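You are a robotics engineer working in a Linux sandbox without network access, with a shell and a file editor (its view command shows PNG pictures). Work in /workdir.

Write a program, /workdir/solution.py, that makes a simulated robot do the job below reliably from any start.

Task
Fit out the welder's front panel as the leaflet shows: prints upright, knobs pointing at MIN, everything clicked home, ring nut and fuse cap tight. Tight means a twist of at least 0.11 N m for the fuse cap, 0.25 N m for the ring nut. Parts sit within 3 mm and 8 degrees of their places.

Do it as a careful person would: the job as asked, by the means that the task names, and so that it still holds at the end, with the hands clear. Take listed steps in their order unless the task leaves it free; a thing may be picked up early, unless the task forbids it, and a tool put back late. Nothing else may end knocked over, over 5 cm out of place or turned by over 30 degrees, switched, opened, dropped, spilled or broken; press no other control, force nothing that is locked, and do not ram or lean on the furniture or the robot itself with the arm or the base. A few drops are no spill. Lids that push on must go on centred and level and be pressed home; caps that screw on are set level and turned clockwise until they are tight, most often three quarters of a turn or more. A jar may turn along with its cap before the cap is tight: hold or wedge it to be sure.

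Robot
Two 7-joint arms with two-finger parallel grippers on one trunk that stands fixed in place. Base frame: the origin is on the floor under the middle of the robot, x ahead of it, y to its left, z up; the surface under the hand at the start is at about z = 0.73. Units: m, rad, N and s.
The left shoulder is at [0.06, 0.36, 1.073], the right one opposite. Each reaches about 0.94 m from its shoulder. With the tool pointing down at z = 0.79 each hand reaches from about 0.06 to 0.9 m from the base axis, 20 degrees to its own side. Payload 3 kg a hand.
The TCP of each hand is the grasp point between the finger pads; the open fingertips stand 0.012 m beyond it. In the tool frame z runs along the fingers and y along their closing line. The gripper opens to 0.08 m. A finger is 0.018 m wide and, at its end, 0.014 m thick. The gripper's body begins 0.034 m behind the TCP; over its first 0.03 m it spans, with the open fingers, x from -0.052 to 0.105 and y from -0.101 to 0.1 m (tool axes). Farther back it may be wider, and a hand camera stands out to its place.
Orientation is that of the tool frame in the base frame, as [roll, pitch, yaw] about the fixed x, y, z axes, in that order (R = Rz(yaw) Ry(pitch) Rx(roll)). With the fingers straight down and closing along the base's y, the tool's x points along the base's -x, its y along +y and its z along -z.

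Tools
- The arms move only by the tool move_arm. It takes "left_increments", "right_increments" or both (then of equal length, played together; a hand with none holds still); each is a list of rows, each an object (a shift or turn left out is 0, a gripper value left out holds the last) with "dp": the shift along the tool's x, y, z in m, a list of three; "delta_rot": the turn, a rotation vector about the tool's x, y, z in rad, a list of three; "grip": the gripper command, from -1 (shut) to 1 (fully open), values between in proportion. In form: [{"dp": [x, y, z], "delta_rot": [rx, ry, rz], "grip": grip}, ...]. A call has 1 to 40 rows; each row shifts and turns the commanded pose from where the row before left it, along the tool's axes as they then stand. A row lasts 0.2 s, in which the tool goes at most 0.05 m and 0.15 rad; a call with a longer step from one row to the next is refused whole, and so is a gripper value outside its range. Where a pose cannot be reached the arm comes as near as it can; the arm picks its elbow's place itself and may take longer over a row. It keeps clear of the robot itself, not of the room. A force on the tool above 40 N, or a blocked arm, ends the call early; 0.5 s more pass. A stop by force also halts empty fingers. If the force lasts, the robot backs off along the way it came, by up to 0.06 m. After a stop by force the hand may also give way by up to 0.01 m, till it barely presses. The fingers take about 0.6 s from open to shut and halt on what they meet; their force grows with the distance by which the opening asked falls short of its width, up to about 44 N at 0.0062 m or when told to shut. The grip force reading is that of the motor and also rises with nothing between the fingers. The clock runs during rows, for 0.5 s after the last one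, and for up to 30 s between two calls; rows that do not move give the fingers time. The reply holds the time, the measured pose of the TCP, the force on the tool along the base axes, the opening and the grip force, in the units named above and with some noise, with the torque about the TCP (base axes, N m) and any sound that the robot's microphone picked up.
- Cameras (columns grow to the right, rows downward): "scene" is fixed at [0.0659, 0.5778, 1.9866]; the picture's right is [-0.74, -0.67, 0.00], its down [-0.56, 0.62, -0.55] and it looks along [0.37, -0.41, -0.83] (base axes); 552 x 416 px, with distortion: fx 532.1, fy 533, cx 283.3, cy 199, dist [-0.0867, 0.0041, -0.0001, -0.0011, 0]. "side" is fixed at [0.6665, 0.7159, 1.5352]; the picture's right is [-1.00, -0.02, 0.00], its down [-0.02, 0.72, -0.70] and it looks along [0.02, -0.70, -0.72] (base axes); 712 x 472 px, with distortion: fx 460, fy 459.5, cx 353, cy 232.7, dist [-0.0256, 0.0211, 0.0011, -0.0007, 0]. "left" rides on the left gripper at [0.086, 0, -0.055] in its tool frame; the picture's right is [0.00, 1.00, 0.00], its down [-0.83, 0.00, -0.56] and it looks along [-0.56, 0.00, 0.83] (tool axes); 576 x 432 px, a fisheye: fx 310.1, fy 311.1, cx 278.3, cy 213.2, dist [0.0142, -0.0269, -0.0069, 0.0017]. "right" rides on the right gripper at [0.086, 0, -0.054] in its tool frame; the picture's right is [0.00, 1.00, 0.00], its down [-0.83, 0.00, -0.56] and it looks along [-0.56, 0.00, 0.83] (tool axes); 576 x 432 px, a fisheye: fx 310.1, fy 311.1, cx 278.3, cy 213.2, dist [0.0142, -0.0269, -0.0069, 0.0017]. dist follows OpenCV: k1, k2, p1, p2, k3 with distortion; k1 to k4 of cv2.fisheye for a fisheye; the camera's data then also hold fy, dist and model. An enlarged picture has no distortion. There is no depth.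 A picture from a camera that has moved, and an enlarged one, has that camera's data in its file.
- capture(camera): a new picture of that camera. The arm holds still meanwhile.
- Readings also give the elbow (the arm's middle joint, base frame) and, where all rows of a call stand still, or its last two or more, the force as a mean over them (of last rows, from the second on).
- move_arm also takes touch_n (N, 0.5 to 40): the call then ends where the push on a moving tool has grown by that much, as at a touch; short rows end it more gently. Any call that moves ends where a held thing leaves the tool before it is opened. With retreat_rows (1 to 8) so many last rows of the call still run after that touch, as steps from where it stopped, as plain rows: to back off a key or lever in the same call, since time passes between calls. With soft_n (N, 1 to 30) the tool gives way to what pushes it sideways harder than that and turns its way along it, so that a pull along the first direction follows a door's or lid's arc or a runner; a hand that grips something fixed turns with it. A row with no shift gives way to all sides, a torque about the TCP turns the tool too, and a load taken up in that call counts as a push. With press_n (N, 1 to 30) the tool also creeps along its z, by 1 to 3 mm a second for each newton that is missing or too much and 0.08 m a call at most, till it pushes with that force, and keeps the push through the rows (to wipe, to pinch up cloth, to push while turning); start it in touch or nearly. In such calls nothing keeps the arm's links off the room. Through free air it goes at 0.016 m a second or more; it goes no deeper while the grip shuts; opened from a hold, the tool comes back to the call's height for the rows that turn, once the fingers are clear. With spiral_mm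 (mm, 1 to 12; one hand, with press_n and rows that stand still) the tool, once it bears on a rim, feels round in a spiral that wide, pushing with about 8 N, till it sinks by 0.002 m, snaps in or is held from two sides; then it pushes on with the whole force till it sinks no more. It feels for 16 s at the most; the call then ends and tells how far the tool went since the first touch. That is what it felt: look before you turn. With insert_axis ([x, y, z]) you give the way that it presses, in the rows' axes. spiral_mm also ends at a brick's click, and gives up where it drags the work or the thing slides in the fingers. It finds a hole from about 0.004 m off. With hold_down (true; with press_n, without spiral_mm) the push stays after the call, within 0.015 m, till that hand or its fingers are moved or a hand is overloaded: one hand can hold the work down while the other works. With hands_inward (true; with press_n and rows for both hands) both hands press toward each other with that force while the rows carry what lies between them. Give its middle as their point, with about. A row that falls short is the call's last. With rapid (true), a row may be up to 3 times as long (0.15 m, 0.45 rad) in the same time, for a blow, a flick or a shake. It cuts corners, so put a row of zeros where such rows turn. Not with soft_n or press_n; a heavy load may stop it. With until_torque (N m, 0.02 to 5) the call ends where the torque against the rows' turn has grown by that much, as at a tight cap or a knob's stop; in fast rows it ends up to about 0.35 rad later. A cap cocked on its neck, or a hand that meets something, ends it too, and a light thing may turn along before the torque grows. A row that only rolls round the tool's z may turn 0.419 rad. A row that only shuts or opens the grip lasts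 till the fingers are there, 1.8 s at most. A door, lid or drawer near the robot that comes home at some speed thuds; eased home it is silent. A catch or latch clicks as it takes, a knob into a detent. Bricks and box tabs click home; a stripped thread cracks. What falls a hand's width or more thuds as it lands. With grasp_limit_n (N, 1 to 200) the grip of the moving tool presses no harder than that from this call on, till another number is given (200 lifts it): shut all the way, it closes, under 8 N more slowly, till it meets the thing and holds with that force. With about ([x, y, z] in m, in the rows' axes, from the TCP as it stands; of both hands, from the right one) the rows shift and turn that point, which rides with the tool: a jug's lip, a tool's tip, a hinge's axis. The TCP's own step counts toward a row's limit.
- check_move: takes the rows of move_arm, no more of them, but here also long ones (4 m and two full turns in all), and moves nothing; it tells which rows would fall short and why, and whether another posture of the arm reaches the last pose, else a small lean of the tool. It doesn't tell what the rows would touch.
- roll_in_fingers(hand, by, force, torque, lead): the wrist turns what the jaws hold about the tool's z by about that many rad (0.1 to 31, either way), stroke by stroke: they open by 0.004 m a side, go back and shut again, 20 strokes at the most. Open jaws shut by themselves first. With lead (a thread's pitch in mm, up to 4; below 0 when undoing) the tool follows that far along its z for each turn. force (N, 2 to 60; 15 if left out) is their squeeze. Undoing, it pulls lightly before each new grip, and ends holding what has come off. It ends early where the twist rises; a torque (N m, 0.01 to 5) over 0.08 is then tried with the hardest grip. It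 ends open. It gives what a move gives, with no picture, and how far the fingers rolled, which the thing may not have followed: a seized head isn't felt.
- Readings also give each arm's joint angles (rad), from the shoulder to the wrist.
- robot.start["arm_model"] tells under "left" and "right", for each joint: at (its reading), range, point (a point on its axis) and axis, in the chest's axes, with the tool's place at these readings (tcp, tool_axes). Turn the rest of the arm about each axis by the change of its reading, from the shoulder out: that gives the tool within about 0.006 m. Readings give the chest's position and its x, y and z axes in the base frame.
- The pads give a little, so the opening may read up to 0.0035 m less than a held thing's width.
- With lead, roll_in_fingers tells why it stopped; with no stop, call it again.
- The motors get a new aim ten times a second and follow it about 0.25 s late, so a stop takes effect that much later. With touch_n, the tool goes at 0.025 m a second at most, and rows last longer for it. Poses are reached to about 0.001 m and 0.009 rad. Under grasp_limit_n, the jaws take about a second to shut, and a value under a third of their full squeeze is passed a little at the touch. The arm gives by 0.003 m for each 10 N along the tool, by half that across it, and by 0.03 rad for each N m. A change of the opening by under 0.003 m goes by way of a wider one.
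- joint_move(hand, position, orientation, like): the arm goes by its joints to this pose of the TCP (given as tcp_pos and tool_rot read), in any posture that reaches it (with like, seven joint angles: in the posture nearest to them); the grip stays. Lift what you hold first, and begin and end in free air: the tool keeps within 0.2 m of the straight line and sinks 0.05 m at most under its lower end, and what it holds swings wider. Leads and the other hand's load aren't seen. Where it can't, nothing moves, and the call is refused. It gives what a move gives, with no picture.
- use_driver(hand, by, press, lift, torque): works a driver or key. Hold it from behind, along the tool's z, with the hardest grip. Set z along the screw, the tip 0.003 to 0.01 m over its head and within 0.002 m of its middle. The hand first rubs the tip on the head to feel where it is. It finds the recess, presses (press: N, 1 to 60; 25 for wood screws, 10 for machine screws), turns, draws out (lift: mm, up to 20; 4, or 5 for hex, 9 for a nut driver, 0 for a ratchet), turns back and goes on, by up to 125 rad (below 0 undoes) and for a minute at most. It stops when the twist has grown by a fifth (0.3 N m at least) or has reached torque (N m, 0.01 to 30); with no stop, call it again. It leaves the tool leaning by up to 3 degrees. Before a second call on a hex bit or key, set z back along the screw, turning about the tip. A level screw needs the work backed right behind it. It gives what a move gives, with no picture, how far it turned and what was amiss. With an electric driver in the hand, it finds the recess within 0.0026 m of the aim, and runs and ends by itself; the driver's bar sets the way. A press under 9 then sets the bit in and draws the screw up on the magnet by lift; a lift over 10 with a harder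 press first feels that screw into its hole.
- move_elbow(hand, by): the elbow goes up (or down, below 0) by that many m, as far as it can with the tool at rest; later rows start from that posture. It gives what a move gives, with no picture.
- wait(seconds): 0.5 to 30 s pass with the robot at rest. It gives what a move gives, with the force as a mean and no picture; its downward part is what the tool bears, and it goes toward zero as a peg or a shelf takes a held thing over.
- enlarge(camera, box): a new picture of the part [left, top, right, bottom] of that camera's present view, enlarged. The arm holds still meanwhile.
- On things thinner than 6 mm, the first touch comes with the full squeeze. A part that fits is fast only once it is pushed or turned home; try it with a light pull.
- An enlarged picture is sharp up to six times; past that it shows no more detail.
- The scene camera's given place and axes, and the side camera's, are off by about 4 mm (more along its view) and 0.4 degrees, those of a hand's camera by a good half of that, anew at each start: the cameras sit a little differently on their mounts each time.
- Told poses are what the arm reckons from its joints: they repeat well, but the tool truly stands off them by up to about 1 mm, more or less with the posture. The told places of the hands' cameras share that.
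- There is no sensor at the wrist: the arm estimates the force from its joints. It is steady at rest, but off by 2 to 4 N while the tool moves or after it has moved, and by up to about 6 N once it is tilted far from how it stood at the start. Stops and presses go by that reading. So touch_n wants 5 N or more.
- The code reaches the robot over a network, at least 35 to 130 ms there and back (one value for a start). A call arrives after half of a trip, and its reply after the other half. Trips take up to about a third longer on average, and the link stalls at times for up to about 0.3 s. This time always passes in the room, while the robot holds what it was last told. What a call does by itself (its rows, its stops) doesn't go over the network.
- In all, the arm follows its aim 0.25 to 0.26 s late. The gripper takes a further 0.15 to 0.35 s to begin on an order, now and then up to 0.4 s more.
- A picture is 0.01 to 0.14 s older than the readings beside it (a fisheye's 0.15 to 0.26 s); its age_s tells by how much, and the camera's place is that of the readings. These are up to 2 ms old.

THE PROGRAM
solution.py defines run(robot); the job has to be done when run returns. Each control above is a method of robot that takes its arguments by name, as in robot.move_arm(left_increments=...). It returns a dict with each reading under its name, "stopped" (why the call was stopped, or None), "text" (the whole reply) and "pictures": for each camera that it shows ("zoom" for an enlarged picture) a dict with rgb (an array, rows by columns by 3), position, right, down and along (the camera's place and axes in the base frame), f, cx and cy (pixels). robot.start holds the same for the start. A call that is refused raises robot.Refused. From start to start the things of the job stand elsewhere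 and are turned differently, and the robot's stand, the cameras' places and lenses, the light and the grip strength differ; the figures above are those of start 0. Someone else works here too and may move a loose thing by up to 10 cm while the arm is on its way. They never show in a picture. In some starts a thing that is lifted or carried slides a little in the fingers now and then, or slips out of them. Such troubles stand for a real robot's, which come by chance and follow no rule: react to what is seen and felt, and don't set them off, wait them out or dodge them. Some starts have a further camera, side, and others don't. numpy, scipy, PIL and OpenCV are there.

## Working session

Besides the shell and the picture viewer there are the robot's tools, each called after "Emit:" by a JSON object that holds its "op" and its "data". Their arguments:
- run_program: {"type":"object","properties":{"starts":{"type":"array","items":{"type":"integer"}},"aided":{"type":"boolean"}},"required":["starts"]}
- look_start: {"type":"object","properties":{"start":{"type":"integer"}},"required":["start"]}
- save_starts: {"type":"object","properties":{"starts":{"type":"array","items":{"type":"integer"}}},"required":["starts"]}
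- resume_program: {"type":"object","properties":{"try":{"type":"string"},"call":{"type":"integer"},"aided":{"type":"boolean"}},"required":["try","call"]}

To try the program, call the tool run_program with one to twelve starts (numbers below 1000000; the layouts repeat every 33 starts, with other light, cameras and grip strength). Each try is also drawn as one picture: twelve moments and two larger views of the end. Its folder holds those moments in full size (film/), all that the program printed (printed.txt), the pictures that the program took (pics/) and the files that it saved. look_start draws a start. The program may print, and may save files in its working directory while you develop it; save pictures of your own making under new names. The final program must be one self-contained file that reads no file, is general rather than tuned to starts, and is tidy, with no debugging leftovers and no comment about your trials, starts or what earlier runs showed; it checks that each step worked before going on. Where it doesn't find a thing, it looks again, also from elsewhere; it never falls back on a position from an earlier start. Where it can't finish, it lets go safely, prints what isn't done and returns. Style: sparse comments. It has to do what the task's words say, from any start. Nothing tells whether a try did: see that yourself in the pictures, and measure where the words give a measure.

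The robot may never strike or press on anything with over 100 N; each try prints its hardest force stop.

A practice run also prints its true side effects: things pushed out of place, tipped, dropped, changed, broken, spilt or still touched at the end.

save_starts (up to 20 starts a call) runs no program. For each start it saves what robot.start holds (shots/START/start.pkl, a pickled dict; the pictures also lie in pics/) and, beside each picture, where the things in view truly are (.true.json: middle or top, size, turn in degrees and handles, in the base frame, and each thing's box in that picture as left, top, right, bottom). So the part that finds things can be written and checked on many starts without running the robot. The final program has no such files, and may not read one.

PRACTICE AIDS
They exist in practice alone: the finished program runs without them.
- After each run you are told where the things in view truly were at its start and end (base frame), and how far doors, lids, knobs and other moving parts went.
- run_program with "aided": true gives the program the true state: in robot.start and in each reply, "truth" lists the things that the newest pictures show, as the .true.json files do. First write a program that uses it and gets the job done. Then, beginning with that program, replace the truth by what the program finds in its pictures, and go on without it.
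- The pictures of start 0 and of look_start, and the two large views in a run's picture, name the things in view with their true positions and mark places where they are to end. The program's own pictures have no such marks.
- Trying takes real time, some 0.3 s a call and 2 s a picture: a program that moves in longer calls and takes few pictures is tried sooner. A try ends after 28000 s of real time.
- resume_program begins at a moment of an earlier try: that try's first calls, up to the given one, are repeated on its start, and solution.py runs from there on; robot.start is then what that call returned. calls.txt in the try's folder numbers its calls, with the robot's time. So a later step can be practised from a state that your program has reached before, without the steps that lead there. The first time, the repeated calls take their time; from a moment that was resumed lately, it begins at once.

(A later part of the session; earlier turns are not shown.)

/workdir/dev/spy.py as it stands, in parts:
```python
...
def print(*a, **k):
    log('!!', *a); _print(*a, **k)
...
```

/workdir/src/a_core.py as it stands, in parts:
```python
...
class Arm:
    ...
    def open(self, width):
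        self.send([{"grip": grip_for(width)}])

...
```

View /tmp/sheet368.png

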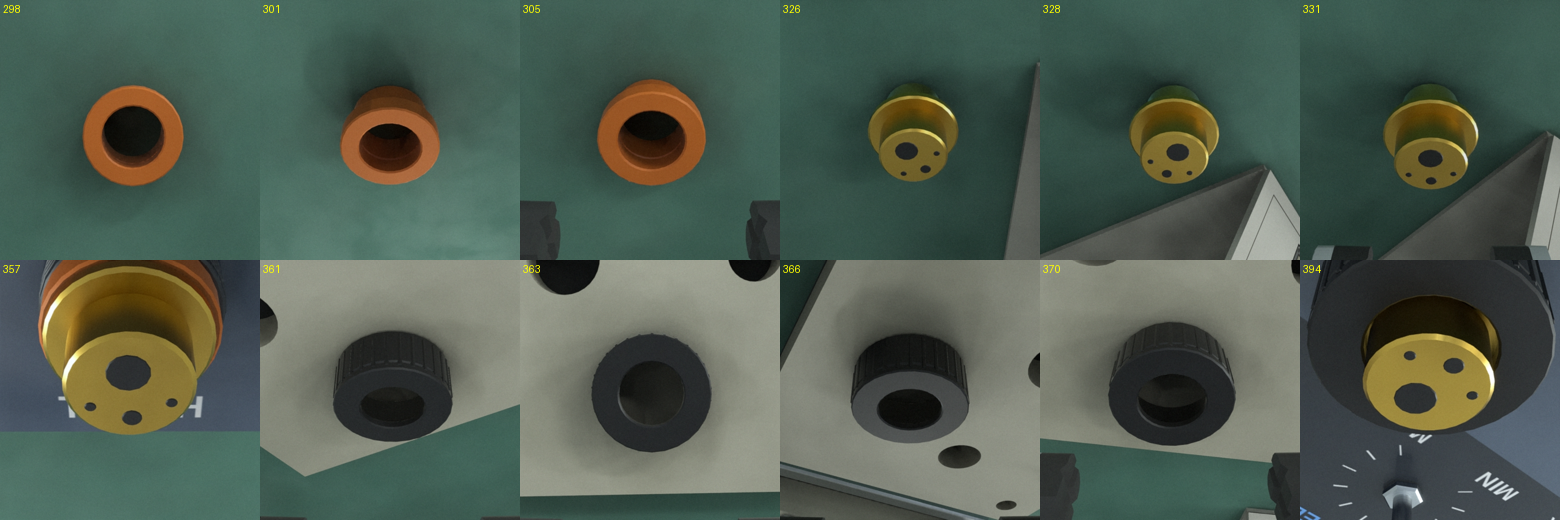

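```bash
cd /workdir; for s in 036_start366 035_start361; do echo $s; python3 - <<E
L=[l.split() for l in open('runs/$s/calls.txt')]
r=[i for i,l in enumerate(L) if l[3]=='roll_in_fingers']
print([L[i][0] for i in r])
a=r[1]; b=r[2]
p=float(L[a][1])
print(' '.join(f"{l[0]}:{l[3][:3]}:{float(l[1])-float(k[1]):.1f}" for k,l in zip(L[a:b],L[a+1:b+1])))
E
done; sed -n 118,132p runs/030_start231/log.txt | cut -c1-200; sed -n 455,480p runs/030_start231/calls.txt | tr '\n' ';'
```

```text
036_start366
['416', '417', '497', '498']
418:mov:1.1 419:mov:1.8 420:enl:0.1 421:mov:3.6 422:mov:1.4 423:enl:0.0 424:mov:2.0 425:enl:0.1 426:mov:2.9 427:mov:2.4 428:enl:0.0 429:mov:5.0 430:mov:2.8 431:enl:0.1 432:mov:2.6 433:enl:0.1 434:mov:3.2 435:mov:2.2 436:enl:0.1 437:mov:3.9 438:mov:3.0 439:enl:0.1 440:mov:2.8 441:enl:0.1 442:mov:3.0 443:mov:2.2 444:enl:0.1 445:che:0.4 446:mov:2.8 447:enl:0.1 448:mov:1.1 449:mov:0.8 450:mov:2.0 451:mov:0.8 452:mov:0.8 453:mov:2.3 454:mov:1.4 455:mov:2.0 456:mov:0.8 457:mov:0.8 458:mov:1.6 459:mov:0.8 460:mov:0.8 461:mov:10.1 462:mov:0.8 463:mov:1.2 464:mov:1.7 465:mov:2.8 466:mov:1.9 467:mov:2.1 468:mov:3.2 469:mov:2.2 470:enl:0.1 471:mov:3.2 472:enl:0.1 473:mov:2.6 474:mov:2.6 475:enl:0.2 476:che:2.1 477:mov:3.0 478:enl:0.1 479:mov:1.8 480:mov:0.8 481:mov:2.0 482:mov:0.8 483:mov:0.7 484:mov:1.2 485:mov:1.6 486:mov:2.7 487:mov:0.8 488:mov:0.8 489:mov:1.6 490:mov:0.8 491:mov:0.8 492:mov:8.5 493:mov:0.8 494:mov:1.1 495:mov:0.8 496:mov:0.8 497:rol:41.5
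035_start361
['355', '356', '434', '435']
357:mov:1.1 358:mov:1.8 359:enl:0.0 360:mov:3.2 361:mov:1.2 362:enl:0.0 363:mov:2.8 364:enl:0.0 365:mov:2.4 366:mov:2.0 367:enl:0.0 368:mov:4.8 369:mov:2.8 370:enl:0.0 371:mov:2.6 372:enl:0.1 373:mov:3.1 374:mov:2.2 375:enl:0.0 376:mov:3.9 377:mov:3.0 378:enl:0.0 379:mov:2.8 380:enl:0.0 381:mov:2.9 382:mov:2.4 383:enl:0.0 384:che:0.4 385:mov:3.0 386:enl:0.0 387:mov:1.1 388:mov:2.0 389:mov:0.7 390:mov:0.8 391:mov:1.5 392:mov:1.6 393:mov:2.2 394:mov:0.7 395:mov:0.7 396:mov:1.6 397:mov:0.7 398:mov:9.5 399:mov:0.8 400:mov:1.1 401:mov:1.7 402:mov:2.7 403:mov:1.8 404:mov:2.2 405:mov:3.1 406:mov:2.0 407:enl:0.0 408:mov:3.2 409:enl:0.0 410:mov:3.0 411:mov:2.2 412:enl:0.0 413:che:3.1 414:mov:3.3 415:mov:1.5 416:enl:0.0 417:mov:2.0 418:mov:0.7 419:mov:2.0 420:mov:0.7 421:mov:0.8 422:mov:1.1 423:mov:1.4 424:mov:2.5 425:mov:0.7 426:mov:0.8 427:mov:1.5 428:mov:0.7 429:mov:7.9 430:mov:0.8 431:mov:1.3 432:mov:0.8 433:mov:0.7 434:rol:40.3
#433 roll 6.877 the twist at the wrist rose to the torque asked for None [0.5999 -0.1019 0.7938]
#436 turn torch connector -1 -91
#436 mounted ring nut
#445 fuse [0.7028 -0.3457] [43/29/w33 e1.0,-0.3, 11/-9/w0 FAR@0.588,-0.265, -27/-47/w0 FAR@0.652,-0.408]
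#453 inspect fuse right 3 [fuse:50/40/w174 e1.0,-0.4]
#454 plan fuse right final 0.1 pitch 0 at [0.0 0.0 35.5] w 6 open 18 rel 18 goal [0.6042 -0.1742 0.7578] tilt 0
#456 last look 77/62/w270 e1.0,-0.4 bare 0.05 there 0.76 alone [-0.0655 0.148 0]
#461 grip 5.4 of 5.5 [0.4, -0.8, 0.6]
#466 in hand fuse [[-0.4198 0.1992 0.4998], tilt, 1, yaw, -105]
#471 insert 3 [-0.5 1.3 -3.2]  5.4 [0.9, -0.1, 0.9]  the force on the tool passed its limit at 40 N (the readings are from after the stop);
#475   . move_arm None stopped in row 5 (right hand): the force on the tool changed by as much as was asked; the commanded pose now lies on the row's line, as far along as the tool got [[0.604, -0.174
#475 top 0.5 [0.2, 0.6, 0.8]
#476 mounted fuse
#484 inspect fuse cap right 3 [fuse cap:92/92/w2778 e0.6,0.2 y0.5, fuse cap:82/82/w646 e0.5,0.4 T179/0]
#485 plan fuse cap right final 0.2 pitch 0 at [0.0 0.0 22.0] w 22 open 34 rel 34 goal [0.6042 -0.1742 0.7753] tilt 0
455 892.9 s move_arm;456 892.9 s enlarge;457 893.9 s move_arm;458 894.7 s move_arm;459 896.6 s move_arm;460 897.4 s move_arm;461 899.5 s move_arm;462 900.9 s move_arm;463 903.0 s move_arm;464 903.8 s move_arm;465 904.5 s move_arm;466 904.5 s enlarge;467 906.1 s move_arm;468 906.9 s move_arm;469 907.6 s move_arm;470 917.2 s move_arm;471 918.0 s move_arm;472 919.4 s move_arm;473 921.2 s move_arm;474 924.5 s move_arm;475 926.2 s move_arm;476 928.4 s move_arm;477 931.6 s move_arm;478 933.0 s move_arm;479 933.0 s enlarge;480 935.8 s move_arm;
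```

```bash
cd /workdir; cat > solution.py <<'E'
def run(robot):
    print(robot.start["stopped"])
    print(robot.start["text"][:900])
E
```

```text
(no output)
```

Emit:
{"op": "resume_program", "data": {"try": "036_start366", "call": 461}}

```text
start 366: the program ran to its end; ended at 940 s after 0 calls; force stops 1, the hardest at 40 N; side effects: fp fuse is still touched; picture: runs/038_start366/film.png
truly, at the start (base frame, m): insulating bush middle [0.438, -0.261, 0.741], turned -32.0 degrees; torch connector middle [0.573, -0.532, 0.748], turned -155.0 degrees; panel fuse middle [0.589, -0.323, 0.75], turned -94.0 degrees; volt meter middle [0.45, -0.021, 0.742], turned -168.0 degrees; amp meter middle [0.593, 0.402, 0.742], turned -114.0 degrees; gas rocker middle [0.488, 0.044, 0.745], turned -119.0 degrees; power rocker middle [0.791, 0.292, 0.745], turned 175.0 degrees; voltage knob middle [0.578, 0.152, 0.763], turned 0.0 degrees; speed knob middle [0.578, 0.309, 0.763], turned -90.0 degrees; ready lens middle [0.461, -0.197, 0.745], turned 125.0 degrees; overheat lens middle [0.501, -0.276, 0.745], turned 30.0 degrees; minus terminal middle [0.788, 0.11, 0.745], turned -119.0 degrees; plus terminal middle [0.853, 0.38, 0.745], turned -175.0 degrees; ring nut middle [0.734, -0.366, 0.765], turned -94.0 degrees; fuse cap middle [0.581, -0.43, 0.765], turned -94.0 degrees; torch parts board middle [0.663, -0.359, 0.742], turned -94.0 degrees
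truly, at the end (base frame, m): insulating bush middle [0.601, -0.102, 0.777], turned -21.0 degrees; torch connector middle [0.601, -0.102, 0.788], turned -90.0 degrees; panel fuse middle [0.604, -0.174, 0.774], turned -108.0 degrees; volt meter middle [0.726, 0.018, 0.766], turned -90.0 degrees; amp meter middle [0.726, -0.052, 0.766], turned -90.0 degrees; gas rocker middle [0.726, -0.118, 0.769], turned -90.0 degrees; power rocker middle [0.726, -0.17, 0.769], turned -90.0 degrees; voltage knob middle [0.578, 0.152, 0.763], turned 0.0 degrees; speed knob middle [0.578, 0.309, 0.763], turned -90.0 degrees; ready lens middle [0.676, -0.118, 0.769], turned 127.0 degrees; overheat lens middle [0.676, -0.17, 0.769], turned -9.0 degrees; minus terminal middle [0.788, 0.11, 0.745], turned -119.0 degrees; plus terminal middle [0.853, 0.38, 0.745], turned -175.0 degrees; ring nut middle [0.6, -0.102, 0.785], turned -45.0 degrees; fuse cap middle [0.581, -0.43, 0.765], turned -94.0 degrees; torch parts board middle [0.663, -0.359, 0.742], turned -94.0 degrees
stopped in row 10 (right hand): it sank and bears again, or is held from two sides; the commanded pose is now the measured one
clock: 939.5
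left_tcp_pos: [0.4806, 0.3598, 1.1998]
left_tool_rot: [3.142, 0.0, -3.141]
left_force: [0.2, 0.5, 0.3]
left_mean force: [-0.52, 1.08, 0.95]
left_moment: [-0.16, 0.04, -0.23]
left_opening: 0.0502
left_grip_force: 0.1
left_joint angles: [-0.147, -0.445, 0.12, 2.19, 0.052, 1.393, -0.047]
left_elbow: [0.0001, 0.341, 1.3941]
right_tcp_pos: [0.6032, -0.173, 0.7921]
right_tool_rot: [-3.124, 0.007, -2.098]
right_force: [0.6, -0.8, -1.0]
right_mean force: [-1.68, 0.49, 5.41]
right_moment: [-0.15, -0.03, -0.2]
right_opening: 0.0055
right_grip_force: 17.5
right_joint angles: [0.258, 0.545, 0.068, 2.122, -0.096, 0.461, -0.642]
right_elbow: [0.285, -0.295, 1.301]
right joints allow a turn about the tool's z of: [3.491, -3.665]
the right tool went since the first touch: [-0.0016, 0.0005, -0.0011]
chest position: [0.0002, 0.0001, 1.0731]
chest axes: [[1.0, 0.0, -0.0001], [0.0, 1.0, 0.0], [
```

```bash
cd /workdir; cp /tmp/final_v2.py solution.py
```

```text
(no output)
```

```bash
cd /workdir; for s in 036_start366 035_start361; do echo $s; python3 - <<E
L=[l.split() for l in open('runs/$s/calls.txt')]
r=[i for i,l in enumerate(L) if l[3]=='roll_in_fingers']
out=''
for k,l in zip(L[:r[1]],L[1:r[1]+1]):
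    d=float(l[1])-float(k[1]); t=l[3][:3]
    if t=='che': out+=f'\n{l[0]}C '
    elif t in('enl','cap'): out+='E '
    elif t=='joi': out+='J '
    else: out+=(f'[{l[0]}:{d:.1f}] ' if d>4.5 else f'{d:.1f} ')
print(out)
E
done
```

```text
036_start366
J 0.8 J 2.8 E 1.8 E 1.8 E 2.3 E 1.9 E 1.8 E 2.8 E 1.8 E 1.8 E 2.2 J 3.5 E 1.8 E 1.8 E 2.2 E 1.8 E 1.8 E 3.3 E 1.9 E 1.9 E [43:13.3] E 3.4 E 2.1 E 3.1 E 3.1 E 1.8 J [55:7.0] E 3.2 E [59:4.6] E 1.9 E 3.0 E [65:20.9] J 3.8 E [69:5.1] E 1.8 J 
73C 3.8 E 1.0 0.8 2.0 0.8 0.8 1.7 1.4 3.3 0.8 1.6 0.8 0.8 3.3 0.7 1.3 1.7 2.7 J [94:4.7] E [96:5.0] E 
98C [99:5.2] E 1.0 2.0 0.9 0.8 1.7 1.4 4.4 0.8 1.5 1.6 0.8 0.8 3.1 1.1 1.0 1.8 2.6 J 4.1 E 3.7 E 4.5 E [125:6.0] J 
127C 4.2 E 1.0 1.6 2.0 0.8 0.8 1.6 1.4 3.0 0.8 0.8 1.6 0.7 0.8 3.3 0.8 1.0 1.8 [147:6.3] J [149:5.3] E [151:5.2] E 
153C 1.8 E 0.9 0.8 2.2 0.8 0.8 1.7 1.3 4.1 1.7 1.5 1.8 1.6 J 3.7 E [171:4.6] 1.4 E 1.7 J 
176C 2.6 4.2 E 0.9 0.8 2.0 0.8 0.8 1.2 1.4 3.8 2.6 0.8 0.8 1.6 3.2 0.8 1.2 1.8 2.2 J [198:6.3] E 4.2 E 
202C 2.4 E [205:4.6] E 4.2 E 3.6 E [211:5.1] J 3.0 E 3.2 E 3.5 E 3.0 E [221:23.9] 3.4 E 3.6 E [226:5.1] E 
228C 3.5 3.1 E 1.3 0.8 1.9 0.8 0.9 2.1 1.5 2.5 1.9 1.0 1.8 1.6 J [245:6.5] E 4.4 E 3.8 E [251:7.1] J 
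253C [254:5.6] E 1.4 0.8 2.0 0.8 0.8 1.1 1.4 [263:4.9] 1.9 0.8 1.2 1.8 1.9 J 3.9 E 3.5 E [274:4.8] E [276:6.8] J 
278C 2.3 2.4 E 1.2 0.8 2.0 1.2 1.3 3.0 0.8 1.6 0.8 0.8 3.0 0.8 1.2 1.8 3.1 E 3.4 2.0 E 
301C 3.0 E 1.1 0.8 2.0 0.8 0.8 1.1 1.4 2.6 0.8 0.8 1.5 0.8 0.8 2.9 0.7 1.2 1.8 2.1 J [323:6.6] E [325:4.8] E 
327C 3.0 E 1.0 2.0 1.8 1.4 3.1 0.8 0.8 1.6 0.8 1.0 2.5 1.1 0.8 0.8 0.8 4.4 0.7 1.2 1.8 2.4 1.8 2.2 1.7 J 2.3 1.6 E 3.0 1.8 E 
360C 2.8 2.8 1.4 E 1.5 0.8 2.0 0.8 0.7 1.2 1.4 3.6 0.8 0.8 1.5 0.8 0.8 2.6 2.0 1.8 2.6 2.1 2.2 E 3.6 E 3.5 E 2.7 1.9 J 0.8 J 0.8 E 
396C 3.2 2.0 E 1.0 2.0 0.8 0.8 1.5 1.4 3.0 0.8 0.8 1.6 0.8 0.8 2.7 2.3 0.8 0.8 [416:44.3] [417:49.7] 
035_start361
J 1.0 J 2.8 E 1.8 E 1.8 E 2.2 E 1.8 E 1.8 E 2.6 E 1.7 E 1.7 E 2.4 J 2.7 E 1.8 E 1.8 E 2.2 E 1.8 E 1.7 E 3.1 E 1.8 E 1.8 E [43:13.0] E 2.8 E 2.7 E 2.9 E 2.9 E 1.7 J [55:7.1] E 3.2 E 4.4 E 1.8 E 3.0 E [65:24.2] E [67:5.0] E 
69C [70:4.8] E 0.9 0.8 2.0 0.8 0.8 1.6 1.4 [79:4.7] 0.8 0.7 1.5 0.8 0.7 2.9 0.7 1.5 1.7 [89:4.9] E [91:4.9] E 
93C 3.4 E 0.9 0.8 1.9 0.8 2.0 1.4 [102:4.8] 0.7 0.7 1.6 3.3 0.8 1.1 1.8 2.0 J [112:4.8] E 4.2 E 3.6 E [118:7.4] J 
120C [121:4.9] E 0.9 0.7 2.0 1.1 1.4 3.7 0.8 0.7 1.5 0.8 0.7 2.9 0.7 1.2 1.7 [138:8.1] J 3.4 E 4.2 E 
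144C 4.4 E 0.9 0.7 2.0 0.7 1.1 1.4 [153:4.6] 1.6 1.2 1.7 1.6 J 3.8 E [161:4.8] E 1.8 J 
165C 3.8 E 0.9 1.4 2.0 0.7 0.8 1.8 1.4 3.5 1.4 0.7 0.8 1.5 3.1 0.8 1.1 1.8 2.8 J [186:6.2] E 4.2 E 
190C 2.3 E 1.0 0.8 1.9 0.8 0.7 1.1 1.4 3.1 0.7 0.8 1.5 0.8 0.7 3.2 0.8 1.1 1.8 1.7 J 3.3 E 2.9 2.5 E 
217C 2.4 2.5 E 0.9 0.8 1.9 0.7 0.8 1.1 1.4 2.5 0.7 0.8 1.5 3.0 0.7 1.2 1.7 2.2 1.4 E 3.1 1.8 E 
242C 1.9 E 0.9 0.7 1.9 0.8 0.9 1.6 1.3 4.4 0.8 1.5 0.9 0.7 1.5 0.8 1.4 1.8 2.4 2.0 2.2 4.5 E 3.9 1.4 E 2.5 J 
271C 4.2 E [274:5.6] E [276:4.8] E 3.0 E [280:6.3] J 3.2 E 2.6 E 3.6 1.5 E 2.9 E [291:10.7] J [293:6.2] E [295:4.8] E 3.4 E 
299C 3.1 E 1.7 0.7 1.9 0.8 0.7 1.2 1.3 2.4 0.7 0.8 1.7 0.8 0.7 2.5 2.3 1.8 2.4 1.8 2.1 E 2.1 J 2.8 E 2.8 E 1.9 1.6 J 0.7 J 0.8 2.1 E 
336C 2.8 2.4 E 1.0 2.0 1.6 1.5 2.9 0.8 0.7 1.6 0.7 0.9 2.6 0.9 1.1 0.8 0.7 [355:41.1] [356:44.3] 
```

```bash
cd /workdir; cat > solution.py <<'E'
def run(robot):
    print(robot.start["stopped"])
    print({k: v for k, v in robot.start.items() if k.endswith(("tcp_pos", "force", "opening"))})
E
```

```text
(no output)
```

Emit:
{"op": "resume_program", "data": {"try": "035_start361", "call": 350}}

```text
start 361: the program ran to its end; ended at 620 s after 0 calls; force stops 1, the hardest at 40 N; side effects: fp ring is still touched; picture: runs/039_start361/film.png
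truly, at the start (base frame, m): insulating bush middle [0.835, -0.421, 0.741], turned 139.0 degrees; torch connector middle [0.47, -0.083, 0.748], turned -47.0 degrees; panel fuse middle [0.539, -0.327, 0.75], turned -109.0 degrees; volt meter middle [0.492, 0.101, 0.742], turned 139.0 degrees; amp meter middle [0.597, 0.38, 0.742], turned 45.0 degrees; gas rocker middle [0.412, 0.265, 0.745], turned -113.0 degrees; power rocker middle [0.761, 0.371, 0.745], turned -151.0 degrees; voltage knob middle [0.578, 0.152, 0.763], turned 0.0 degrees; speed knob middle [0.578, 0.309, 0.763], turned -90.0 degrees; ready lens middle [0.458, -0.204, 0.745], turned -79.0 degrees; overheat lens middle [0.763, -0.291, 0.745], turned 148.0 degrees; minus terminal middle [0.445, 0.034, 0.745], turned 33.0 degrees; plus terminal middle [0.854, 0.239, 0.745], turned 177.0 degrees; ring nut middle [0.661, -0.401, 0.765], turned -109.0 degrees; fuse cap middle [0.512, -0.373, 0.765], turned -143.0 degrees; control parts board middle [0.65, 0.23, 0.742], turned -90.0 degrees
truly, at the end (base frame, m): insulating bush middle [0.601, -0.102, 0.777], turned 159.0 degrees; torch connector middle [0.602, -0.103, 0.788], turned -91.0 degrees; panel fuse middle [0.539, -0.327, 0.75], turned -109.0 degrees; volt meter middle [0.726, 0.018, 0.766], turned -90.0 degrees; amp meter middle [0.726, -0.052, 0.766], turned -91.0 degrees; gas rocker middle [0.726, -0.118, 0.769], turned -90.0 degrees; power rocker middle [0.726, -0.17, 0.769], turned -90.0 degrees; voltage knob middle [0.578, 0.152, 0.763], turned 0.0 degrees; speed knob middle [0.578, 0.309, 0.763], turned -90.0 degrees; ready lens middle [0.676, -0.118, 0.769], turned -19.0 degrees; overheat lens middle [0.676, -0.17, 0.769],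 turned -172.0 degrees; minus terminal middle [0.445, 0.034, 0.745], turned 33.0 degrees; plus terminal middle [0.854, 0.239, 0.745], turned 177.0 degrees; ring nut middle [0.6, -0.101, 0.798], turned -44.0 degrees; fuse cap middle [0.512, -0.373, 0.765], turned -143.0 degrees; torch parts board middle [0.602, -0.381, 0.742], turned -109.0 degrees
None
{'left_tcp_pos': [0.4797, 0.36, 1.1999], 'left_force': [0.2, -0.5, -0.1], 'left_mean force': [-0.02, -0.37, -0.02], 'left_opening': 0.0379, 'left_grip_force': 0.1, 'right_tcp_pos': [0.6005, -0.1, 0.8128], 'right_force': [-1.1, -0.7, 10.4], 'right_mean force': [-2.15, -2.05, 9.45], 'right_opening': 0.0514, 'right_grip_force': 30.9}
```

Emit:
{"op": "resume_program", "data": {"try": "036_start366", "call": 340}}

```text
start 366: the program ran to its end; ended at 652 s after 0 calls; force stops 1, the hardest at 40 N; side effects: fp bush is still touched; picture: runs/040_start366/film.png
truly, at the start (base frame, m): insulating bush middle [0.438, -0.261, 0.741], turned -32.0 degrees; torch connector middle [0.573, -0.532, 0.748], turned -155.0 degrees; panel fuse middle [0.589, -0.323, 0.75], turned -94.0 degrees; volt meter middle [0.45, -0.021, 0.742], turned -168.0 degrees; amp meter middle [0.593, 0.402, 0.742], turned -114.0 degrees; gas rocker middle [0.488, 0.044, 0.745], turned -119.0 degrees; power rocker middle [0.791, 0.292, 0.745], turned 175.0 degrees; voltage knob middle [0.578, 0.152, 0.763], turned 0.0 degrees; speed knob middle [0.578, 0.309, 0.763], turned -90.0 degrees; ready lens middle [0.461, -0.197, 0.745], turned 125.0 degrees; overheat lens middle [0.501, -0.276, 0.745], turned 30.0 degrees; minus terminal middle [0.788, 0.11, 0.745], turned -119.0 degrees; plus terminal middle [0.853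, 0.38, 0.745], turned -175.0 degrees; ring nut middle [0.734, -0.366, 0.765], turned -94.0 degrees; fuse cap middle [0.581, -0.43, 0.765], turned -94.0 degrees; torch parts board middle [0.663, -0.359, 0.742], turned -94.0 degrees
truly, at the end (base frame, m): insulating bush middle [0.6, -0.103, 0.791], turned -20.0 degrees; torch connector middle [0.573, -0.532, 0.748], turned -155.0 degrees; panel fuse middle [0.589, -0.323, 0.75], turned -94.0 degrees; volt meter middle [0.726, 0.018, 0.766], turned -90.0 degrees; amp meter middle [0.726, -0.052, 0.766], turned -90.0 degrees; gas rocker middle [0.726, -0.118, 0.769], turned -90.0 degrees; power rocker middle [0.726, -0.17, 0.769], turned -90.0 degrees; voltage knob middle [0.578, 0.152, 0.763], turned 0.0 degrees; speed knob middle [0.578, 0.309, 0.763], turned -90.0 degrees; ready lens middle [0.676, -0.118, 0.769], turned 127.0 degrees; overheat lens middle [0.676, -0.17, 0.769], turned -9.0 degrees; minus terminal middle [0.788, 0.11, 0.745], turned -119.0 degrees; plus terminal middle [0.853, 0.38, 0.745], turned -175.0 degrees; ring nut middle [0.734, -0.366, 0.765], turned -94.0 degrees; fuse cap middle [0.581, -0.43, 0.765], turned -94.0 degrees; torch parts board middle [0.663, -0.359, 0.742], turned -94.0 degrees
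None
{'left_tcp_pos': [0.6, -0.1031, 0.808], 'left_force': [-1.7, 0.6, 10.5], 'left_mean force': [-2.57, 1.31, 9.64], 'left_opening': 0.0372, 'left_grip_force': 39.9, 'right_tcp_pos': [0.4795, -0.3597, 1.1998], 'right_force': [-0.5, -0.6, -0.2], 'right_mean force': [-0.58, -0.42, 0.47], 'right_opening': 0.0286, 'right_grip_force': 0.0}
```

```bash
cd /workdir; cp /tmp/final_v2.py solution.py
```

```text
(no output)
```

```bash
cd /workdir; cat > solution.py <<'E'
def run(robot):
    print(robot.start["stopped"])
    print({k: v for k, v in robot.start.items() if k.endswith(("tcp_pos", "force", "opening"))})
E
```

```text
(no output)
```

Emit:
{"op": "resume_program", "data": {"try": "035_start361", "call": 257}}

```text
start 361: the program ran to its end; ended at 437 s after 0 calls; force stops 1, the hardest at 40 N; side effects: fp bush is still touched; picture: runs/041_start361/film.png
truly, at the start (base frame, m): insulating bush middle [0.835, -0.421, 0.741], turned 139.0 degrees; torch connector middle [0.47, -0.083, 0.748], turned -47.0 degrees; panel fuse middle [0.539, -0.327, 0.75], turned -109.0 degrees; volt meter middle [0.492, 0.101, 0.742], turned 139.0 degrees; amp meter middle [0.597, 0.38, 0.742], turned 45.0 degrees; gas rocker middle [0.412, 0.265, 0.745], turned -113.0 degrees; power rocker middle [0.761, 0.371, 0.745], turned -151.0 degrees; voltage knob middle [0.578, 0.152, 0.763], turned 0.0 degrees; speed knob middle [0.578, 0.309, 0.763], turned -90.0 degrees; ready lens middle [0.458, -0.204, 0.745], turned -79.0 degrees; overheat lens middle [0.763, -0.291, 0.745], turned 148.0 degrees; minus terminal middle [0.445, 0.034, 0.745], turned 33.0 degrees; plus terminal middle [0.854, 0.239, 0.745], turned 177.0 degrees; ring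 nut middle [0.661, -0.401, 0.765], turned -109.0 degrees; fuse cap middle [0.512, -0.373, 0.765], turned -143.0 degrees; control parts board middle [0.65, 0.23, 0.742], turned -90.0 degrees
truly, at the end (base frame, m): insulating bush middle [0.599, -0.102, 0.777], turned 160.0 degrees; torch connector middle [0.47, -0.083, 0.748], turned -47.0 degrees; panel fuse middle [0.539, -0.327, 0.75], turned -109.0 degrees; volt meter middle [0.726, 0.018, 0.766], turned -90.0 degrees; amp meter middle [0.726, -0.052, 0.766], turned -91.0 degrees; gas rocker middle [0.726, -0.118, 0.769], turned -90.0 degrees; power rocker middle [0.726, -0.17, 0.769], turned -90.0 degrees; voltage knob middle [0.578, 0.152, 0.763], turned 0.0 degrees; speed knob middle [0.578, 0.309, 0.763], turned -90.0 degrees; ready lens middle [0.676, -0.118, 0.769], turned -19.0 degrees; overheat lens middle [0.676, -0.17, 0.769], turned -172.0 degrees; minus terminal middle [0.445, 0.034, 0.745], turned 33.0 degrees; plus terminal middle [0.854, 0.239, 0.745], turned 177.0 degrees; ring nut middle [0.661, -0.401, 0.765], turned -109.0 degrees; fuse cap middle [0.512, -0.373, 0.765], turned -143.0 degrees; torch parts board middle [0.602, -0.381, 0.742], turned -109.0 degrees
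stopped in row 5 (right hand): the force on the tool passed its limit at 40 N (the readings are from after the stop); the commanded pose is now the measured one
{'left_tcp_pos': [0.4801, 0.3598, 1.1997], 'left_force': [-1.4, 0.2, 1.0], 'left_mean force': [-1.27, 0.13, 1.04], 'left_opening': 0.0286, 'left_grip_force': 0.1, 'right_tcp_pos': [0.5991, -0.1014, 0.7944], 'right_force': [-1.3, -0.6, -1.5], 'right_mean force': [-0.57, -0.99, -1.16], 'right_opening': 0.0372, 'right_grip_force': 31.4}
```

Emit:
{"op": "resume_program", "data": {"try": "036_start366", "call": 192}}

```text
start 366: the program ran to its end; ended at 351 s after 0 calls; force stops 0; side effects: fp power is still touched; picture: runs/042_start366/film.png
truly, at the start (base frame, m): insulating bush middle [0.438, -0.261, 0.741], turned -32.0 degrees; torch connector middle [0.573, -0.532, 0.748], turned -155.0 degrees; panel fuse middle [0.589, -0.323, 0.75], turned -94.0 degrees; volt meter middle [0.45, -0.021, 0.742], turned -168.0 degrees; amp meter middle [0.593, 0.402, 0.742], turned -114.0 degrees; gas rocker middle [0.488, 0.044, 0.745], turned -119.0 degrees; power rocker middle [0.791, 0.292, 0.745], turned 175.0 degrees; voltage knob middle [0.578, 0.152, 0.763], turned 0.0 degrees; speed knob middle [0.578, 0.309, 0.763], turned -90.0 degrees; ready lens middle [0.461, -0.197, 0.745], turned 125.0 degrees; overheat lens middle [0.501, -0.276, 0.745], turned 30.0 degrees; minus terminal middle [0.788, 0.11, 0.745], turned -119.0 degrees; plus terminal middle [0.853, 0.38, 0.745], turned -175.0 degrees; ring nut middle [0.734, -0.366, 0.765], turned -94.0 degrees; fuse cap middle [0.581, -0.43, 0.765], turned -94.0 degrees; torch parts board middle [0.663, -0.359, 0.742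], turned -94.0 degrees
truly, at the end (base frame, m): insulating bush middle [0.438, -0.261, 0.741], turned -32.0 degrees; torch connector middle [0.573, -0.532, 0.748], turned -155.0 degrees; panel fuse middle [0.589, -0.323, 0.75], turned -94.0 degrees; volt meter middle [0.726, 0.018, 0.766], turned -90.0 degrees; amp meter middle [0.726, -0.052, 0.766], turned -90.0 degrees; gas rocker middle [0.726, -0.118, 0.769], turned -90.0 degrees; power rocker middle [0.726, -0.17, 0.769], turned -90.0 degrees; voltage knob middle [0.578, 0.152, 0.763], turned 0.0 degrees; speed knob middle [0.578, 0.309, 0.763], turned -90.0 degrees; ready lens middle [0.461, -0.197, 0.745], turned 125.0 degrees; overheat lens middle [0.501, -0.276, 0.745], turned 30.0 degrees; minus terminal middle [0.788, 0.11, 0.745], turned -119.0 degrees; plus terminal middle [0.853, 0.38, 0.745], turned -175.0 degrees; ring nut middle [0.734, -0.366, 0.765], turned -94.0 degrees; fuse cap middle [0.581, -0.43, 0.765], turned -94.0 degrees; torch parts board middle [0.663, -0.359, 0.742], turned -94.0 degrees
stopped in row 10 (right hand): it sank and bears again, or is held from two sides; the commanded pose is now the measured one
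{'left_tcp_pos': [0.4803, 0.3597, 1.1994], 'left_force': [0.2, 0.2, 0.7], 'left_mean force': [-0.39, 0.61, 1.19], 'left_opening': 0.044, 'left_grip_force': 0.1, 'right_tcp_pos': [0.7258, -0.1701, 0.7841], 'right_force': [-0.8, -0.1, 1.3], 'right_mean force': [-2.33, -0.45, 5.66], 'right_opening': 0.0238, 'right_grip_force': 40.1}
```

```bash
cd /workdir; cp /tmp/final_v2.py solution.py; python3 - <<E
L=[l.split() for l in open('runs/036_start366/calls.txt')]
print(' '.join(f"{l[0]}:{l[3][:1]}:{float(l[1])-float(k[1]):.1f}" for k,l in zip(L[70:340],L[71:341])))
E
```

```text
72:j:3.3 73:c:0.1 74:m:3.8 75:e:0.1 76:m:1.0 77:m:0.8 78:m:2.0 79:m:0.8 80:m:0.8 81:m:1.7 82:m:1.4 83:m:3.3 84:m:0.8 85:m:1.6 86:m:0.8 87:m:0.8 88:m:3.3 89:m:0.7 90:m:1.3 91:m:1.7 92:m:2.7 93:j:2.2 94:m:4.7 95:e:0.1 96:m:5.0 97:e:0.1 98:c:0.4 99:m:5.2 100:e:0.1 101:m:1.0 102:m:2.0 103:m:0.9 104:m:0.8 105:m:1.7 106:m:1.4 107:m:4.4 108:m:0.8 109:m:1.5 110:m:1.6 111:m:0.8 112:m:0.8 113:m:3.1 114:m:1.1 115:m:1.0 116:m:1.8 117:m:2.6 118:j:2.2 119:m:4.1 120:e:0.0 121:m:3.7 122:e:0.1 123:m:4.5 124:e:0.1 125:m:6.0 126:j:3.6 127:c:0.1 128:m:4.2 129:e:0.1 130:m:1.0 131:m:1.6 132:m:2.0 133:m:0.8 134:m:0.8 135:m:1.6 136:m:1.4 137:m:3.0 138:m:0.8 139:m:0.8 140:m:1.6 141:m:0.7 142:m:0.8 143:m:3.3 144:m:0.8 145:m:1.0 146:m:1.8 147:m:6.3 148:j:2.2 149:m:5.3 150:e:0.1 151:m:5.2 152:e:0.0 153:c:0.7 154:m:1.8 155:e:0.1 156:m:0.9 157:m:0.8 158:m:2.2 159:m:0.8 160:m:0.8 161:m:1.7 162:m:1.3 163:m:4.1 164:m:1.7 165:m:1.5 166:m:1.8 167:m:1.6 168:j:1.9 169:m:3.7 170:e:0.1 171:m:4.6 172:m:1.4 173:e:0.1 174:m:1.7 175:j:3.7 176:c:0.1 177:m:2.6 178:m:4.2 179:e:0.1 180:m:0.9 181:m:0.8 182:m:2.0 183:m:0.8 184:m:0.8 185:m:1.2 186:m:1.4 187:m:3.8 188:m:2.6 189:m:0.8 190:m:0.8 191:m:1.6 192:m:3.2 193:m:0.8 194:m:1.2 195:m:1.8 196:m:2.2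 197:j:2.2 198:m:6.3 199:e:0.1 200:m:4.2 201:e:0.1 202:c:0.6 203:m:2.4 204:e:0.1 205:m:4.6 206:e:0.1 207:m:4.2 208:e:0.1 209:m:3.6 210:e:0.1 211:m:5.1 212:j:2.7 213:m:3.0 214:c:0.1 215:m:3.2 216:c:0.1 217:m:3.5 218:c:0.1 219:m:3.0 220:c:0.1 221:m:23.9 222:m:3.4 223:e:0.1 224:m:3.6 225:e:0.1 226:m:5.1 227:e:0.0 228:c:10.5 229:m:3.5 230:m:3.1 231:e:0.1 232:m:1.3 233:m:0.8 234:m:1.9 235:m:0.8 236:m:0.9 237:m:2.1 238:m:1.5 239:m:2.5 240:m:1.9 241:m:1.0 242:m:1.8 243:m:1.6 244:j:1.9 245:m:6.5 246:e:0.1 247:m:4.4 248:e:0.1 249:m:3.8 250:e:0.1 251:m:7.1 252:j:2.2 253:c:0.1 254:m:5.6 255:e:0.1 256:m:1.4 257:m:0.8 258:m:2.0 259:m:0.8 260:m:0.8 261:m:1.1 262:m:1.4 263:m:4.9 264:m:1.9 265:m:0.8 266:m:1.2 267:m:1.8 268:m:1.9 269:j:3.6 270:m:3.9 271:e:0.0 272:m:3.5 273:e:0.1 274:m:4.8 275:e:0.1 276:m:6.8 277:j:3.4 278:c:0.1 279:m:2.3 280:m:2.4 281:e:0.1 282:m:1.2 283:m:0.8 284:m:2.0 285:m:1.2 286:m:1.3 287:m:3.0 288:m:0.8 289:m:1.6 290:m:0.8 291:m:0.8 292:m:3.0 293:m:0.8 294:m:1.2 295:m:1.8 296:m:3.1 297:e:0.1 298:m:3.4 299:m:2.0 300:e:0.1 301:c:0.6 302:m:3.0 303:e:0.1 304:m:1.1 305:m:0.8 306:m:2.0 307:m:0.8 308:m:0.8 309:m:1.1 310:m:1.4 311:m:2.6 312:m:0.8 313:m:0.8 314:m:1.5 315:m:0.8 316:m:0.8 317:m:2.9 318:m:0.7 319:m:1.2 320:m:1.8 321:m:2.1 322:j:1.7 323:m:6.6 324:e:0.1 325:m:4.8 326:e:0.1 327:c:0.5 328:m:3.0 329:e:0.1 330:m:1.0 331:m:2.0 332:m:1.8 333:m:1.4 334:m:3.1 335:m:0.8 336:m:0.8 337:m:1.6 338:m:0.8 339:m:1.0 340:m:2.5 341:m:1.1
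```

```bash
cd /workdir; cat > solution.py <<'E'
def run(robot):
    print(robot.start["stopped"])
    print({k: v for k, v in robot.start.items() if k.endswith(("tcp_pos", "force", "opening"))})
E
```

```text
(no output)
```

Emit:
{"op": "resume_program", "data": {"try": "036_start366", "call": 292}}

```text
start 366: the program ran to its end; ended at 587 s after 0 calls; force stops 1, the hardest at 40 N; side effects: none; picture: runs/043_start366/film.png
truly, at the start (base frame, m): insulating bush middle [0.438, -0.261, 0.741], turned -32.0 degrees; torch connector middle [0.573, -0.532, 0.748], turned -155.0 degrees; panel fuse middle [0.589, -0.323, 0.75], turned -94.0 degrees; volt meter middle [0.45, -0.021, 0.742], turned -168.0 degrees; amp meter middle [0.593, 0.402, 0.742], turned -114.0 degrees; gas rocker middle [0.488, 0.044, 0.745], turned -119.0 degrees; power rocker middle [0.791, 0.292, 0.745], turned 175.0 degrees; voltage knob middle [0.578, 0.152, 0.763], turned 0.0 degrees; speed knob middle [0.578, 0.309, 0.763], turned -90.0 degrees; ready lens middle [0.461, -0.197, 0.745], turned 125.0 degrees; overheat lens middle [0.501, -0.276, 0.745], turned 30.0 degrees; minus terminal middle [0.788, 0.11, 0.745], turned -119.0 degrees; plus terminal middle [0.853, 0.38, 0.745], turned -175.0 degrees; ring nut middle [0.734, -0.366, 0.765], turned -94.0 degrees; fuse cap middle [0.581, -0.43, 0.765], turned -94.0 degrees; torch parts board middle [0.663, -0.359, 0.742], turned -94.0 degrees
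truly, at the end (base frame, m): insulating bush middle [0.438, -0.261, 0.741], turned -32.0 degrees; torch connector middle [0.573, -0.532, 0.748], turned -155.0 degrees; volt meter middle [0.726, 0.018, 0.766], turned -90.0 degrees; amp meter middle [0.726, -0.052, 0.766], turned -90.0 degrees; gas rocker middle [0.726, -0.118, 0.769], turned -90.0 degrees; power rocker middle [0.726, -0.17, 0.769], turned -90.0 degrees; voltage knob middle [0.578, 0.152, 0.763], turned 0.0 degrees; speed knob middle [0.578, 0.309, 0.763], turned -90.0 degrees; ready lens middle [0.388, -0.014, 0.738], turned -160.0 degrees; overheat lens middle [0.501, -0.276, 0.745], turned 30.0 degrees; minus terminal middle [0.788, 0.11, 0.745], turned -119.0 degrees; plus terminal middle [0.853, 0.38, 0.745], turned -175.0 degrees; ring nut middle [0.734, -0.366, 0.765], turned -94.0 degrees; fuse cap middle [0.581, -0.43, 0.765], turned -94.0 degrees; control parts board middle [0.65, 0.23, 0.742], turned -90.0 degrees; torch parts board middle [0.663, -0.359, 0.742], turned -94.0 degrees
None
{'left_tcp_pos': [0.4805, 0.3596, 1.1999], 'left_force': [0.0, 1.7, 0.8], 'left_mean force': [-0.16, 2.06, 1.08], 'left_opening': 0.0282, 'left_grip_force': 0.1, 'right_tcp_pos': [0.5041, -0.0483, 0.7634], 'right_force': [0.1, -0.7, 0.1], 'right_mean force': [0.03, 0.15, -0.05], 'right_opening': 0.0, 'right_grip_force': 31.1}
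```

```bash
cd /workdir; cp /tmp/final_v2.py solution.py
```

```text
(no output)
```

```bash
cd /workdir; cmp solution.py /tmp/final_v2.py && echo "final restored"
```

```text
final restored
```

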